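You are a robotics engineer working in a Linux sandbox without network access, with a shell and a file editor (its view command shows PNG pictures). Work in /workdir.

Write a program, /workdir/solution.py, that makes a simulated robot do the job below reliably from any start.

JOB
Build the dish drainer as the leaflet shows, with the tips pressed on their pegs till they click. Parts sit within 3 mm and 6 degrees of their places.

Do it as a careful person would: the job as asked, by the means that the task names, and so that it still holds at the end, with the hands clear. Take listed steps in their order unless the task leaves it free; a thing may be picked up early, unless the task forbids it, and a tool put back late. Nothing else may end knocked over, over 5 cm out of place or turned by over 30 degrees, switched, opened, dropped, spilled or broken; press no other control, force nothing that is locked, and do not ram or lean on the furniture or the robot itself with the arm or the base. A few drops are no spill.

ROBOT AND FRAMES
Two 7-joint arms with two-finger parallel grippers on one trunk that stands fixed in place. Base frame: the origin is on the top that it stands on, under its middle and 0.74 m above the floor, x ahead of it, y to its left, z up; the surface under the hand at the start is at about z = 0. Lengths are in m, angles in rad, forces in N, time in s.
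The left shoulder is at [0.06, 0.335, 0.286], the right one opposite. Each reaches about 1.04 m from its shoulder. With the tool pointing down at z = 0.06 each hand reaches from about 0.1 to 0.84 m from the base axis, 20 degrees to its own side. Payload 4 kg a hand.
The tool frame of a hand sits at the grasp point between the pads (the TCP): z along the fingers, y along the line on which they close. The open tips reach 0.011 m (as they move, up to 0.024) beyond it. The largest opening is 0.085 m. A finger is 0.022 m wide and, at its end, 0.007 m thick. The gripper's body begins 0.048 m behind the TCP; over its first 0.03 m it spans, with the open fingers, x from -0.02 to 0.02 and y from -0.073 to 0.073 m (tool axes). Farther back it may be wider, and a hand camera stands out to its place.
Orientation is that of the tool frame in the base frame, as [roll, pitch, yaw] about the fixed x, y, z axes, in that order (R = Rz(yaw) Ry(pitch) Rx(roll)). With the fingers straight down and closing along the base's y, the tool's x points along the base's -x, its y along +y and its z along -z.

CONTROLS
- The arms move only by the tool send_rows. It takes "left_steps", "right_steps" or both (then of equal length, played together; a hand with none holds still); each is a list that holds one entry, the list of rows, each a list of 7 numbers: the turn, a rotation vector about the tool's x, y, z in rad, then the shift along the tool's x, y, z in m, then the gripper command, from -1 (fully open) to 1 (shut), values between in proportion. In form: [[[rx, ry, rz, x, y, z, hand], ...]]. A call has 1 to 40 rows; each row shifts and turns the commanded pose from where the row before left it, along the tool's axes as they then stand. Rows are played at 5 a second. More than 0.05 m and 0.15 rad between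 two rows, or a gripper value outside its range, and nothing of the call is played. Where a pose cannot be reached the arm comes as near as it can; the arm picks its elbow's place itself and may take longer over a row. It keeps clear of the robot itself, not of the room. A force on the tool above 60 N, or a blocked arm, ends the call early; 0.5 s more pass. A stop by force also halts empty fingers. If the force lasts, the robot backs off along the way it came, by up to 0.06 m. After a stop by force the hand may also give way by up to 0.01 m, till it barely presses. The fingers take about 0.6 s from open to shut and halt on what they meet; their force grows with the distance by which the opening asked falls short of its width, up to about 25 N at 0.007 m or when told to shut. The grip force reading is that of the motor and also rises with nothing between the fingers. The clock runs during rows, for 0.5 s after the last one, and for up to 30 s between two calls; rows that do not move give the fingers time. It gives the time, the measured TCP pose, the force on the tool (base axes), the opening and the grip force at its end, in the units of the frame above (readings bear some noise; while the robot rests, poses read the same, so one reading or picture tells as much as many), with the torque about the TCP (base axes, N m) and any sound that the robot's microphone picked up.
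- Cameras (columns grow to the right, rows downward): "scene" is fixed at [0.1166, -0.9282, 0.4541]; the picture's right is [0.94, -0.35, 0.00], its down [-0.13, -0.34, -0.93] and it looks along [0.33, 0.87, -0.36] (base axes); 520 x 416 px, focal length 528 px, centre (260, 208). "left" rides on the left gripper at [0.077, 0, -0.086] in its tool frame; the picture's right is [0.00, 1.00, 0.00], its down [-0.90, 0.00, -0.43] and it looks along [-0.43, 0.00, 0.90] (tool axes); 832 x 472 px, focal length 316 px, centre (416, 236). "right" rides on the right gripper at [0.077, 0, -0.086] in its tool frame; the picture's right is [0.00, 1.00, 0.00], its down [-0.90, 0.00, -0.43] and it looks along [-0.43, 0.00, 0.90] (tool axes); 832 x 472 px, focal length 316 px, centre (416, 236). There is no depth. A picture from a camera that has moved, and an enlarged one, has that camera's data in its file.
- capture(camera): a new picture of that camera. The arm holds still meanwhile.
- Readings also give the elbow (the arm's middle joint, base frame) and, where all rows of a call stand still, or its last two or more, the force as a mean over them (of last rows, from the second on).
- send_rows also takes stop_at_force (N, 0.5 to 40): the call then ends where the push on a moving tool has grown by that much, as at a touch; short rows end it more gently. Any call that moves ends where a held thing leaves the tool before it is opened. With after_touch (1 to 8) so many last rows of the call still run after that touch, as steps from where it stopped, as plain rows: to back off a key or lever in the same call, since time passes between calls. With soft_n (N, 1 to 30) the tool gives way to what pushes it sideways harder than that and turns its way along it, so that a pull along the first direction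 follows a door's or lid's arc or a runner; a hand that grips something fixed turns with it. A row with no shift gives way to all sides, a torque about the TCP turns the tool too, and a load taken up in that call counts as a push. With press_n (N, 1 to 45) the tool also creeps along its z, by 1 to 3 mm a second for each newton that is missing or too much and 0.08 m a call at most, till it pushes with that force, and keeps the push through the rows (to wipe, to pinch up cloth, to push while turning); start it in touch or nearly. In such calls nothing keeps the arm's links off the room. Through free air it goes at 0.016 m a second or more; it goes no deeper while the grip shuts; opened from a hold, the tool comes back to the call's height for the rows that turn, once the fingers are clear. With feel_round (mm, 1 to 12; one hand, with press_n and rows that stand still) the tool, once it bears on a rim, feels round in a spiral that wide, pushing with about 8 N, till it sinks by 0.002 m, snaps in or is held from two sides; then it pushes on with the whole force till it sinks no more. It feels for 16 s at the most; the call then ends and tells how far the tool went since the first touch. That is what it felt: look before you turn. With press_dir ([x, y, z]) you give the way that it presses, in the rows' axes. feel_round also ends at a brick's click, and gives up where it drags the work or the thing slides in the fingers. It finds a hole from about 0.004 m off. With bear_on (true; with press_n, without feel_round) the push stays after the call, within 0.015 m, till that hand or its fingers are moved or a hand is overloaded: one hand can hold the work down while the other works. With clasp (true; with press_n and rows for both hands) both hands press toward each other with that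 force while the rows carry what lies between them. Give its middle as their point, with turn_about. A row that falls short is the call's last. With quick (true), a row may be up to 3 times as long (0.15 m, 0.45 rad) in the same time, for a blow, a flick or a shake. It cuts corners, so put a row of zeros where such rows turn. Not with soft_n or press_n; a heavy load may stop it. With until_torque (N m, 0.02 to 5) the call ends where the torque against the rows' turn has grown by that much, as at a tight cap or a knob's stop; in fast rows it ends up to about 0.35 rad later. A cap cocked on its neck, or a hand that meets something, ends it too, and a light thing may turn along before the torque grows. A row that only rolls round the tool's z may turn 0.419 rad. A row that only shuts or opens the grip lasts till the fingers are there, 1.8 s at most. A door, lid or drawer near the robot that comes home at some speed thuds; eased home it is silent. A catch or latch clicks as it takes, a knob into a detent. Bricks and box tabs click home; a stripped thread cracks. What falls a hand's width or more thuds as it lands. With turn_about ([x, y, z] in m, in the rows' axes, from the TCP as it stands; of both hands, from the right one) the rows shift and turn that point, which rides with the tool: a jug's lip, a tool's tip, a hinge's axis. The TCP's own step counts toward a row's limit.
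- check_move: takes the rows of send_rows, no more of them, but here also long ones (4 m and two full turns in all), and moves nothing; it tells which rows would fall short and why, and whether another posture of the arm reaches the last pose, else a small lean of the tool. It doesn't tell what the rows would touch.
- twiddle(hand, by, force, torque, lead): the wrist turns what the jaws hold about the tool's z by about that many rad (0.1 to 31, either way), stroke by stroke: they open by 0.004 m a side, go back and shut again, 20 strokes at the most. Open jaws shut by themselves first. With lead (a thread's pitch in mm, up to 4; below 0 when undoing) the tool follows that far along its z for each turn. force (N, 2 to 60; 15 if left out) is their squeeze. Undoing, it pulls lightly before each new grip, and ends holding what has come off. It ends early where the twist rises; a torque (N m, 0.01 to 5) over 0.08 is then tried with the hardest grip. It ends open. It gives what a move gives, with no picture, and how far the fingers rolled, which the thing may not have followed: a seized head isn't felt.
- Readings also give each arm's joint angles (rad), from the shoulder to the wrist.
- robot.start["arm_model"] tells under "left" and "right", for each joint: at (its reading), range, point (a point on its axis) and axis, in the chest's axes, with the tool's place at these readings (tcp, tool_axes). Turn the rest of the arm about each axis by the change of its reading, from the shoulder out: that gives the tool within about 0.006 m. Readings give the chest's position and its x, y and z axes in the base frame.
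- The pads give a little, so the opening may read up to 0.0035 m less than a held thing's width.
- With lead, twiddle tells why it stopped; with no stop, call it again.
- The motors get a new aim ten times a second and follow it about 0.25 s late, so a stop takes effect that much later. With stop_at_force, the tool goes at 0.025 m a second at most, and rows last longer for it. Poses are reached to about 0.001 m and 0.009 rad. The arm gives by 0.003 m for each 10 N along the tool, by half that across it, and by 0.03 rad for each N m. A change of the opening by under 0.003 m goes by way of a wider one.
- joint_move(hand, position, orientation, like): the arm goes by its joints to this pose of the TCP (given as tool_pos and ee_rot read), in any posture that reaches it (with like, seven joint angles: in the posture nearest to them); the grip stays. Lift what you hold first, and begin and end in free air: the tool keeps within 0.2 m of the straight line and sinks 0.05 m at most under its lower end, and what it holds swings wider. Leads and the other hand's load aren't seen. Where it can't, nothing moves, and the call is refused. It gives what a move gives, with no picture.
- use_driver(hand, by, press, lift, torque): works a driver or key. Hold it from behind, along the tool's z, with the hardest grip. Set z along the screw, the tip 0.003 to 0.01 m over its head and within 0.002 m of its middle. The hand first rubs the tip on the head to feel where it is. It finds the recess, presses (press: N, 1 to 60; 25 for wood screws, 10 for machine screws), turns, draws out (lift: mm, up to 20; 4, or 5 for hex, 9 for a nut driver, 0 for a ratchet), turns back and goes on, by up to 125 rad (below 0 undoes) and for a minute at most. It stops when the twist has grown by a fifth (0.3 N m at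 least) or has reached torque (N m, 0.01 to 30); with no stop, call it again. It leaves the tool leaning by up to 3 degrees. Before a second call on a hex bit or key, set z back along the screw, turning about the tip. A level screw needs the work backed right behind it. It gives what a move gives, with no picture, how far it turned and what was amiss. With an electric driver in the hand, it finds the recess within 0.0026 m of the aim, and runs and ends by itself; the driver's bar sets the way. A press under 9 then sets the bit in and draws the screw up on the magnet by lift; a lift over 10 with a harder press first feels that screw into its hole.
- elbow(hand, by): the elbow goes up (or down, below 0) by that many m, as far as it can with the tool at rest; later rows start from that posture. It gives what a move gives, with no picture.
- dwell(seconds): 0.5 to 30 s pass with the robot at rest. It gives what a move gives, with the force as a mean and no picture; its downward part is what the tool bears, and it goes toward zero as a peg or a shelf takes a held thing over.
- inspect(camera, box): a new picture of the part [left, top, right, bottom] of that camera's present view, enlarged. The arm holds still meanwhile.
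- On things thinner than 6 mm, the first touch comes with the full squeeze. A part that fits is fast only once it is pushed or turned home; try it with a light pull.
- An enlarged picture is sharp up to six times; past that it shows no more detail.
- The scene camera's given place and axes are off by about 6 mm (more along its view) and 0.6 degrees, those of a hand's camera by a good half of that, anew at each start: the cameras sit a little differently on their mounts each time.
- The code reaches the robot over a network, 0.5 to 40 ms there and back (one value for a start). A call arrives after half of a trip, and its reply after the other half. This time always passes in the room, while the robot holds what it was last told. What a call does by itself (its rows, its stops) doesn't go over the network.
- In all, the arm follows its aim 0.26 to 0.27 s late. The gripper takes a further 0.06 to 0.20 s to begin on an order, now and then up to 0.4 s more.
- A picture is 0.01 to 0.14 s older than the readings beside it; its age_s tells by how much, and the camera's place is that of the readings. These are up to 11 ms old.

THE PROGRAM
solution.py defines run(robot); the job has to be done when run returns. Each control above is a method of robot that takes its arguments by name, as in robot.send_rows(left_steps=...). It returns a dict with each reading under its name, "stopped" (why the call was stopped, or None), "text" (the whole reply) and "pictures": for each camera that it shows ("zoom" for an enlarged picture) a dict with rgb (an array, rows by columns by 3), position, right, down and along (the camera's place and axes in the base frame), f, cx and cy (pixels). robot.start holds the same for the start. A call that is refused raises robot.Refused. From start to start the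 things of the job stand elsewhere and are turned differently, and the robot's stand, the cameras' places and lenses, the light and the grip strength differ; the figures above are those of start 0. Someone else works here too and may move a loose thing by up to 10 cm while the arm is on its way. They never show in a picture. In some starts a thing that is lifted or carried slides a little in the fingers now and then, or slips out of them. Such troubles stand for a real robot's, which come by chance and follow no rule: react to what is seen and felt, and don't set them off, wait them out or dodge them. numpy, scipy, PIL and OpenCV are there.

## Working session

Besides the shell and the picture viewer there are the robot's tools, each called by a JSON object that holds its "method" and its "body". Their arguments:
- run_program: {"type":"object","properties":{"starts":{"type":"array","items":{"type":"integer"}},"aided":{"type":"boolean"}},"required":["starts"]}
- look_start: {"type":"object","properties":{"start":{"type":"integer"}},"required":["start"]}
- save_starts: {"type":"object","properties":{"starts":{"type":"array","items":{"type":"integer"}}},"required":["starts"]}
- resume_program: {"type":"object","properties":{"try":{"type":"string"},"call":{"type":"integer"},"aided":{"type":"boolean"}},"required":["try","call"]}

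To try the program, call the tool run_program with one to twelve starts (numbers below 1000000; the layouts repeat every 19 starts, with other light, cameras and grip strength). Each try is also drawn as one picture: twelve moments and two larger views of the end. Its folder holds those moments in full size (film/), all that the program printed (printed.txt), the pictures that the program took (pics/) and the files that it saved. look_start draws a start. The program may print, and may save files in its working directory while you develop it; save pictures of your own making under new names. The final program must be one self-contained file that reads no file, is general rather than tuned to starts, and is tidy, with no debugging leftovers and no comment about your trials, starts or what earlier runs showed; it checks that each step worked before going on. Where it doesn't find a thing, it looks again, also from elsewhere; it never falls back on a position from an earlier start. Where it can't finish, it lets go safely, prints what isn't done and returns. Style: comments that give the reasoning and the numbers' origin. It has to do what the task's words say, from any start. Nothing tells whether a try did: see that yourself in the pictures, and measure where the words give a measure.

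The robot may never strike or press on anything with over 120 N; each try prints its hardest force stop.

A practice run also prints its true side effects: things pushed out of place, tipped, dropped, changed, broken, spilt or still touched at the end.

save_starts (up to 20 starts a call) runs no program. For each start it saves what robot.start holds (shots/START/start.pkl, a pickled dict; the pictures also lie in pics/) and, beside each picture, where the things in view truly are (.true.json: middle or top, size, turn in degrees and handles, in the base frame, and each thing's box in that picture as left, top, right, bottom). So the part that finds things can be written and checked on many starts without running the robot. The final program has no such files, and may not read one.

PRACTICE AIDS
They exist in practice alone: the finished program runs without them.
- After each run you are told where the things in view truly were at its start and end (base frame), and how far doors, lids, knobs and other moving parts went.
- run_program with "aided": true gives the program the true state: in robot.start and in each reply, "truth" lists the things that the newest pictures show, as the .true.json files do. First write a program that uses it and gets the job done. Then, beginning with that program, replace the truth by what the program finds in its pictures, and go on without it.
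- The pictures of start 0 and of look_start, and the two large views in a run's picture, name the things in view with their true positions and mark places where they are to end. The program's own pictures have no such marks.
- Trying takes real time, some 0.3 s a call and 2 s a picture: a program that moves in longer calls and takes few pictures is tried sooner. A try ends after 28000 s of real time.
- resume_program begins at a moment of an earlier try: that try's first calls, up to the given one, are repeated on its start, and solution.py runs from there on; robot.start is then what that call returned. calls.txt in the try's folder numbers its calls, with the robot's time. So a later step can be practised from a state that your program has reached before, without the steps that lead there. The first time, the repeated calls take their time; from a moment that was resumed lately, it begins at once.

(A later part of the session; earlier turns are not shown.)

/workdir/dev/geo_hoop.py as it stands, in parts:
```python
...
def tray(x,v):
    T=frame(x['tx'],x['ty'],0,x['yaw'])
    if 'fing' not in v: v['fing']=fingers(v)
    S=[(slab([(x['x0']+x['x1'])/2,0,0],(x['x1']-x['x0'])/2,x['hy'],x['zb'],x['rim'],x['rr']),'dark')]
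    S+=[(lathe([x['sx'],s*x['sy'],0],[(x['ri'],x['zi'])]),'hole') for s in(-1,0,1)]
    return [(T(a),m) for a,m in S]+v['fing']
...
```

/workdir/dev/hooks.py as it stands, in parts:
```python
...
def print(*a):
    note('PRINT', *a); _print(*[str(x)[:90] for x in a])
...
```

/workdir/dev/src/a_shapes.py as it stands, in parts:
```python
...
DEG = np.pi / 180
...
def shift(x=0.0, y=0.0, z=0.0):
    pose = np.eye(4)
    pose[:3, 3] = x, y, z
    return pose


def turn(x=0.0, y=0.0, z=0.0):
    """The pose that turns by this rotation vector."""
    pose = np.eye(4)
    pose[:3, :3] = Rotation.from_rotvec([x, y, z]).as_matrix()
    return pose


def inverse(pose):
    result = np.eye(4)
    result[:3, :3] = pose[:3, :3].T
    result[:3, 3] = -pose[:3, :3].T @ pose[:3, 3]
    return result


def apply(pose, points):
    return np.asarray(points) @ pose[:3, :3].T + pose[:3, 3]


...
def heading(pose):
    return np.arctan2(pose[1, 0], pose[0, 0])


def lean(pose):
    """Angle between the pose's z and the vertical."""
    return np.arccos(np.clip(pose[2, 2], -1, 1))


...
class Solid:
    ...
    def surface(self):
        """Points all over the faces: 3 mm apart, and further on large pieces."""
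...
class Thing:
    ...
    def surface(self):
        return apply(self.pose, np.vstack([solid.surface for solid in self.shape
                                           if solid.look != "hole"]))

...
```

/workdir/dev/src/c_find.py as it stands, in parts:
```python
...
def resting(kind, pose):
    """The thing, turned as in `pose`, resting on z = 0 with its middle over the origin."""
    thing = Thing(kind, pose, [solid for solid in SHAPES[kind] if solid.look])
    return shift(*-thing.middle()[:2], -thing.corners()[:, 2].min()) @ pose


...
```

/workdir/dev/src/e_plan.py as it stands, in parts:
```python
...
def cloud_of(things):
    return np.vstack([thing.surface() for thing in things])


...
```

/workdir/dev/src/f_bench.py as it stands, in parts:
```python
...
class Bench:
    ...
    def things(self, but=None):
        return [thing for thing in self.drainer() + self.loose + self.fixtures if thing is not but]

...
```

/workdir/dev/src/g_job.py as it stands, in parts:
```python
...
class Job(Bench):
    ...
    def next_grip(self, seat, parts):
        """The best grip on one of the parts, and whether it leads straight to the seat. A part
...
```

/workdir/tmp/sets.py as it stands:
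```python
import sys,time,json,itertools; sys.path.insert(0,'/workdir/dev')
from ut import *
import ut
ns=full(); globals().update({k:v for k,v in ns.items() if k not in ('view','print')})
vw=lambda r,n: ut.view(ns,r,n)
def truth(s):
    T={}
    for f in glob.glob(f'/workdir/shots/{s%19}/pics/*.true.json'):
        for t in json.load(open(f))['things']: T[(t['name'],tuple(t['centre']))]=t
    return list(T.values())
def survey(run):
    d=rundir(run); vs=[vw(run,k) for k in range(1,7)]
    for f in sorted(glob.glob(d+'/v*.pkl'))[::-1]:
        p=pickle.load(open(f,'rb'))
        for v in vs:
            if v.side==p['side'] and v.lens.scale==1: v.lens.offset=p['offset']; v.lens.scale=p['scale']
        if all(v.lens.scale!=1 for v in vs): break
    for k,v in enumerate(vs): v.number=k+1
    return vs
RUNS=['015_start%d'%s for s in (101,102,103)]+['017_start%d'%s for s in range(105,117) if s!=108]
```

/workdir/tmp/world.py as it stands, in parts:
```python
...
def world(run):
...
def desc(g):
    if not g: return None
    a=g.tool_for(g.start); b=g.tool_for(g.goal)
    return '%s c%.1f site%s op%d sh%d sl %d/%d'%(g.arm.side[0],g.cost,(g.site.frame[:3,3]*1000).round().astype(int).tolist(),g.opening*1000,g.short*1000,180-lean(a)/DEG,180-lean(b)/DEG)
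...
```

```bash
cd /workdir/tmp; cat > t13.py <<'P'
from world import *
LIE={'rail':[(90,0)],'peg':[(0,-90)],'tip':[(0,90),(180,0)],'cup':[(90,0),(180,0),(0,90)],'divider':[(90,0)],'low hoop':[(90,0)],'tall hoop':[(90,0)]}
for r in sys.argv[1:]:
    job=world([x for x in RUNS if x.endswith(r)][0]); rng=np.random.default_rng(int(r))
    for seat in job.seats:
        g,d=job.next_grip(seat,[t for t in job.loose if t.kind==seat.kind]); th=g.thing; home=g.goal
        if rng.random()<.55:
            for k in range(300):
                u=rng.random(); p=g.start[:3,3]*u+home[:3,3]*(1-u)+rng.normal(0,.04,3); a=LIE[seat.kind][rng.integers(len(LIE[seat.kind]))]
                on=(np.abs(apply(inverse(job.tray.pose),p)[:2])<(.175,.1)).all()
                th.pose=shift(p[0],p[1],.0087*on)@turn(z=rng.uniform(0,6.3))@resting(seat.kind,turn(a[0]*DEG,a[1]*DEG))
                cl=cloud_of(job.things(th)); cl=cl[cl[:,2]>.0087*on+.0005]
                if KDTree(cl).query(th.surface())[0].min()>.004: break
            t0=time.time(); out=[]
            for k in range(4):
                try: g,d=job.next_grip(seat,[th])
                except Trouble: out.append('NONE'); break
                out.append(desc(g))
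                if d: break
                th.pose=g.goal if lean(g.goal)>.7 else shift(*g.goal[:2,3])@turn(z=heading(g.goal))
            print(r,seat.name,a,'tray' if on else '',round(time.time()-t0),'s',*out,sep=' | ',flush=True)
        job.loose.remove(th); th.pose=home; seat.part=th
P
(timeout 550 python t13.py 101 103 106 > a.txt 2>&1 &  timeout 550 python t13.py 102 105 107 > b.txt 2>&1; wait); cat a.txt b.txt | cut -c1-220
```

```text
101 | rail 2 | (90, 0) |  | 6 | s | r c42.5 site[0, 3, 11] op34 sh11 sl 0/54 | r c0.8 site[0, 0, 14] op34 sh0 sl 0/0
101 | hoop 4 | (90, 0) |  | 66 | s | r c16.1 site[0, 0, 70] op24 sh0 sl 0/0 | l c25.7 site[50, 0, 40] op18 sh0 sl 44/45
101 | hoop 3 | (90, 0) | tray | 40 | s | r c10.9 site[50, 0, 67] op13 sh0 sl 15/15 | r c14.2 site[50, 0, 75] op18 sh6 sl 29/60
101 | hoop 5 | (90, 0) | tray | 5 | s | NONE
101 | tip 3 | (0, 90) |  | 3 | s | l c51.2 site[0, 0, 9] op33 sh11 sl 45/44 | r c0.2 site[0, 0, 12] op33 sh0 sl 0/0
101 | cup | (90, 0) |  | 5 | s | NONE
101 | divider 1 | (90, 0) |  | 2 | s | NONE
101 | divider 2 | (90, 0) |  | 14 | s | r c7.8 site[0, 0, 80] op54 sh0 sl 0/0 | r c16.8 site[0, 0, 80] op54 sh11 sl 59/30
103 | rail 1 | (90, 0) |  | 6 | s | r c40.6 site[0, 3, 11] op34 sh11 sl 0/54 | r c0.3 site[0, 0, 14] op34 sh0 sl 0/0
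103 | rail 2 | (90, 0) |  | 6 | s | l c40.0 site[0, 3, 11] op34 sh11 sl 0/54 | l c1.8 site[0, 0, 14] op34 sh0 sl 15/14
103 | hoop 4 | (90, 0) |  | 14 | s | l c6.9 site[-50, 0, 40] op18 sh0 sl 0/0 | l c12.0 site[-50, 0, 40] op18 sh0 sl 44/45
103 | hoop 3 | (90, 0) |  | 2 | s | r c13.9 site[-50, 0, 67] op18 sh0 sl 44/45
103 | hoop 2 | (90, 0) | tray | 13 | s | l c4.8 site[-50, 0, 67] op18 sh0 sl 0/0 | l c9.5 site[50, 0, 67] op18 sh0 sl 44/45
103 | hoop 1 | (90, 0) |  | 10 | s | l c5.7 site[-50, 0, 67] op18 sh0 sl 0/0 | l c9.4 site[50, 0, 67] op18 sh0 sl 44/45
103 | hoop 5 | (90, 0) | tray | 6 | s | NONE
103 | peg 2 | (0, -90) |  | 1 | s | NONE
103 | tip 2 | (180, 0) |  | 6 | s | l c66.2 site[0, 0, 7] op33 sh11 sl 59/30 | r c47.3 site[0, 0, 9] op33 sh11 sl 45/45 | l c0.4 site[0, 0, 12] op33 sh0 sl 0/0
103 | tip 3 | (0, 90) |  | 7 | s | r c33.8 site[0, 0, 9] op33 sh0 sl 15/15 | r c50.7 site[0, 0, 9] op33 sh11 sl 30/60 | l c0.4 site[0, 0, 12] op33 sh0 sl 0/0
103 | divider 1 | (90, 0) |  | 20 | s | r c7.8 site[0, 0, 80] op54 sh0 sl 0/0 | r c16.8 site[0, 0, 80] op54 sh11 sl 59/29
106 | rail 2 | (90, 0) |  | 8 | s | r c42.1 site[45, 3, 11] op34 sh11 sl 0/54 | l c0.1 site[0, 0, 14] op34 sh0 sl 0/0
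106 | hoop 4 | (90, 0) |  | 88 | s | NONE
106 | hoop 3 | (90, 0) | tray | 10 | s | r c4.8 site[-50, 0, 67] op18 sh0 sl 0/0 | r c15.0 site[50, 0, 75] op18 sh6 sl 29/60
106 | hoop 2 | (90, 0) | tray | 5 | s | NONE
106 | hoop 5 | (90, 0) |  | 4 | s | r c13.9 site[-50, 0, 40] op18 sh0 sl 59/30
106 | peg 2 | (0, -90) |  | 1 | s | l c19.2 site[0, 0, 80] op24 sh0 sl 30/60
106 | peg 3 | (0, -90) |  | 1 | s | l c25.4 site[0, 0, 80] op24 sh0 sl 30/60
106 | tip 2 | (180, 0) |  | 16 | s | l c39.3 site[0, 0, 7] op33 sh11 sl 45/45 | r c32.1 site[0, 0, 9] op33 sh0 sl 0/0 | r c32.0 site[0, 0, 9] op33 sh0 sl 0/0 | r c32.0 site[0, 0, 9] op33 sh0 sl 0/0
106 | tip 3 | (180, 0) |  | 13 | s | l c48.4 site[0, 0, 7] op33 sh11 sl 45/45 | r c32.1 site[0, 0, 9] op33 sh0 sl 0/0 | r c32.0 site[0, 0, 9] op33 sh0 sl 0/0 | r c32.0 site[0, 0, 9] op33 sh0 sl 0/0
106 | cup | (90, 0) |  | 3 | s | NONE
106 | divider 1 | (90, 0) |  | 26 | s | NONE
102 | rail 1 | (90, 0) |  | 6 | s | l c40.1 site[0, 3, 11] op34 sh11 sl 0/55 | l c0.1 site[0, 0, 14] op34 sh0 sl 0/0
102 | rail 2 | (90, 0) |  | 6 | s | l c41.4 site[0, 3, 11] op34 sh11 sl 15/56 | l c0.2 site[0, 0, 14] op34 sh0 sl 0/0
102 | hoop 4 | (90, 0) |  | 19 | s | l c7.1 site[-50, 0, 32] op18 sh0 sl 15/15 | l c11.1 site[50, 0, 40] op18 sh0 sl 44/45
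102 | hoop 3 | (90, 0) |  | 2 | s | l c10.7 site[50, 0, 67] op18 sh0 sl 29/60
102 | peg 2 | (0, -90) | tray | 2 | s | r c12.9 site[0, 0, 55] op24 sh0 sl 45/44
102 | tip 2 | (0, 90) |  | 3 | s | l c56.7 site[0, 0, 9] op33 sh11 sl 30/59 | r c0.4 site[0, 0, 12] op33 sh0 sl 0/0
102 | divider 1 | (90, 0) |  | 1 | s | r c18.4 site[0, 0, 80] op54 sh11 sl 59/29
102 | divider 2 | (90, 0) |  | 30 | s | NONE
105 | hoop 4 | (90, 0) |  | 89 | s | NONE
105 | hoop 2 | (90, 0) |  | 17 | s | r c8.2 site[-50, 0, 67] op18 sh0 sl 15/15 | l c27.9 site[50, 0, 67] op18 sh0 sl 44/45
105 | hoop 1 | (90, 0) |  | 4 | s | NONE
105 | hoop 5 | (90, 0) |  | 105 | s | NONE
105 | peg 3 | (0, -90) |  | 1 | s | l c20.0 site[0, 0, 55] op24 sh0 sl 29/60
105 | tip 1 | (180, 0) | tray | 28 | s | l c49.0 site[0, 0, 7] op33 sh6 sl 29/60 | l c34.8 site[0, 0, 9] op33 sh0 sl 0/0 | l c32.0 site[0, 0, 9] op33 sh0 sl 0/0 | l c32.0 site[0, 0, 9] op33 sh0 sl 0/0
105 | tip 2 | (0, 90) |  | 15 | s | r c33.2 site[0, 0, 9] op33 sh0 sl 15/15 | r c32.0 site[0, 0, 9] op33 sh0 sl 0/0 | r c32.0 site[0, 0, 9] op33 sh0 sl 0/0 | r c32.0 site[0, 0, 9] op33 sh0 sl 0/0
105 | tip 3 | (180, 0) |  | 22 | s | l c54.9 site[0, 0, 7] op33 sh6 sl 30/60 | l c34.8 site[0, 0, 9] op33 sh0 sl 0/0 | l c32.0 site[0, 0, 9] op33 sh0 sl 0/0 | l c32.0 site[0, 0, 9] op33 sh0 sl 0/0
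105 | divider 2 | (90, 0) |  | 26 | s | NONE
107 | rail 2 | (90, 0) |  | 9 | s | l c40.0 site[0, 3, 11] op34 sh11 sl 0/54 | l c4.7 site[-54, 0, 14] op34 sh0 sl 30/30
107 | hoop 4 | (90, 0) |  | 2 | s | r c24.7 site[-50, 0, 40] op18 sh0 sl 44/45
107 | hoop 3 | (90, 0) |  | 1 | s | l c11.1 site[-50, 0, 67] op18 sh0 sl 29/60
107 | hoop 1 | (90, 0) |  | 26 | s | l c9.3 site[50, 0, 59] op18 sh0 sl 15/15 | l c13.3 site[-50, 0, 67] op18 sh0 sl 29/60
107 | peg 1 | (0, -90) | tray | 3 | s | r c14.7 site[0, 0, 55] op24 sh0 sl 30/60
107 | peg 2 | (0, -90) |  | 2 | s | NONE
107 | peg 3 | (0, -90) |  | 2 | s | NONE
107 | tip 2 | (0, 90) |  | 17 | s | l c32.1 site[0, 0, 9] op33 sh0 sl 0/0 | l c32.0 site[0, 0, 9] op33 sh0 sl 0/0 | l c32.0 site[0, 0, 9] op33 sh0 sl 0/0 | l c32.0 site[0, 0, 9] op33 sh0 sl 0/0
107 | divider 1 | (90, 0) |  | 11 | s | r c11.5 site[0, 0, 80] op54 sh0 sl 30/30 | l c28.4 site[0, 0, 80] op54 sh11 sl 59/30
107 | divider 2 | (90, 0) |  | 15 | s | r c8.1 site[0, 0, 80] op54 sh0 sl 0/0 | l c29.1 site[0, 0, 80] op54 sh11 sl 59/30
```

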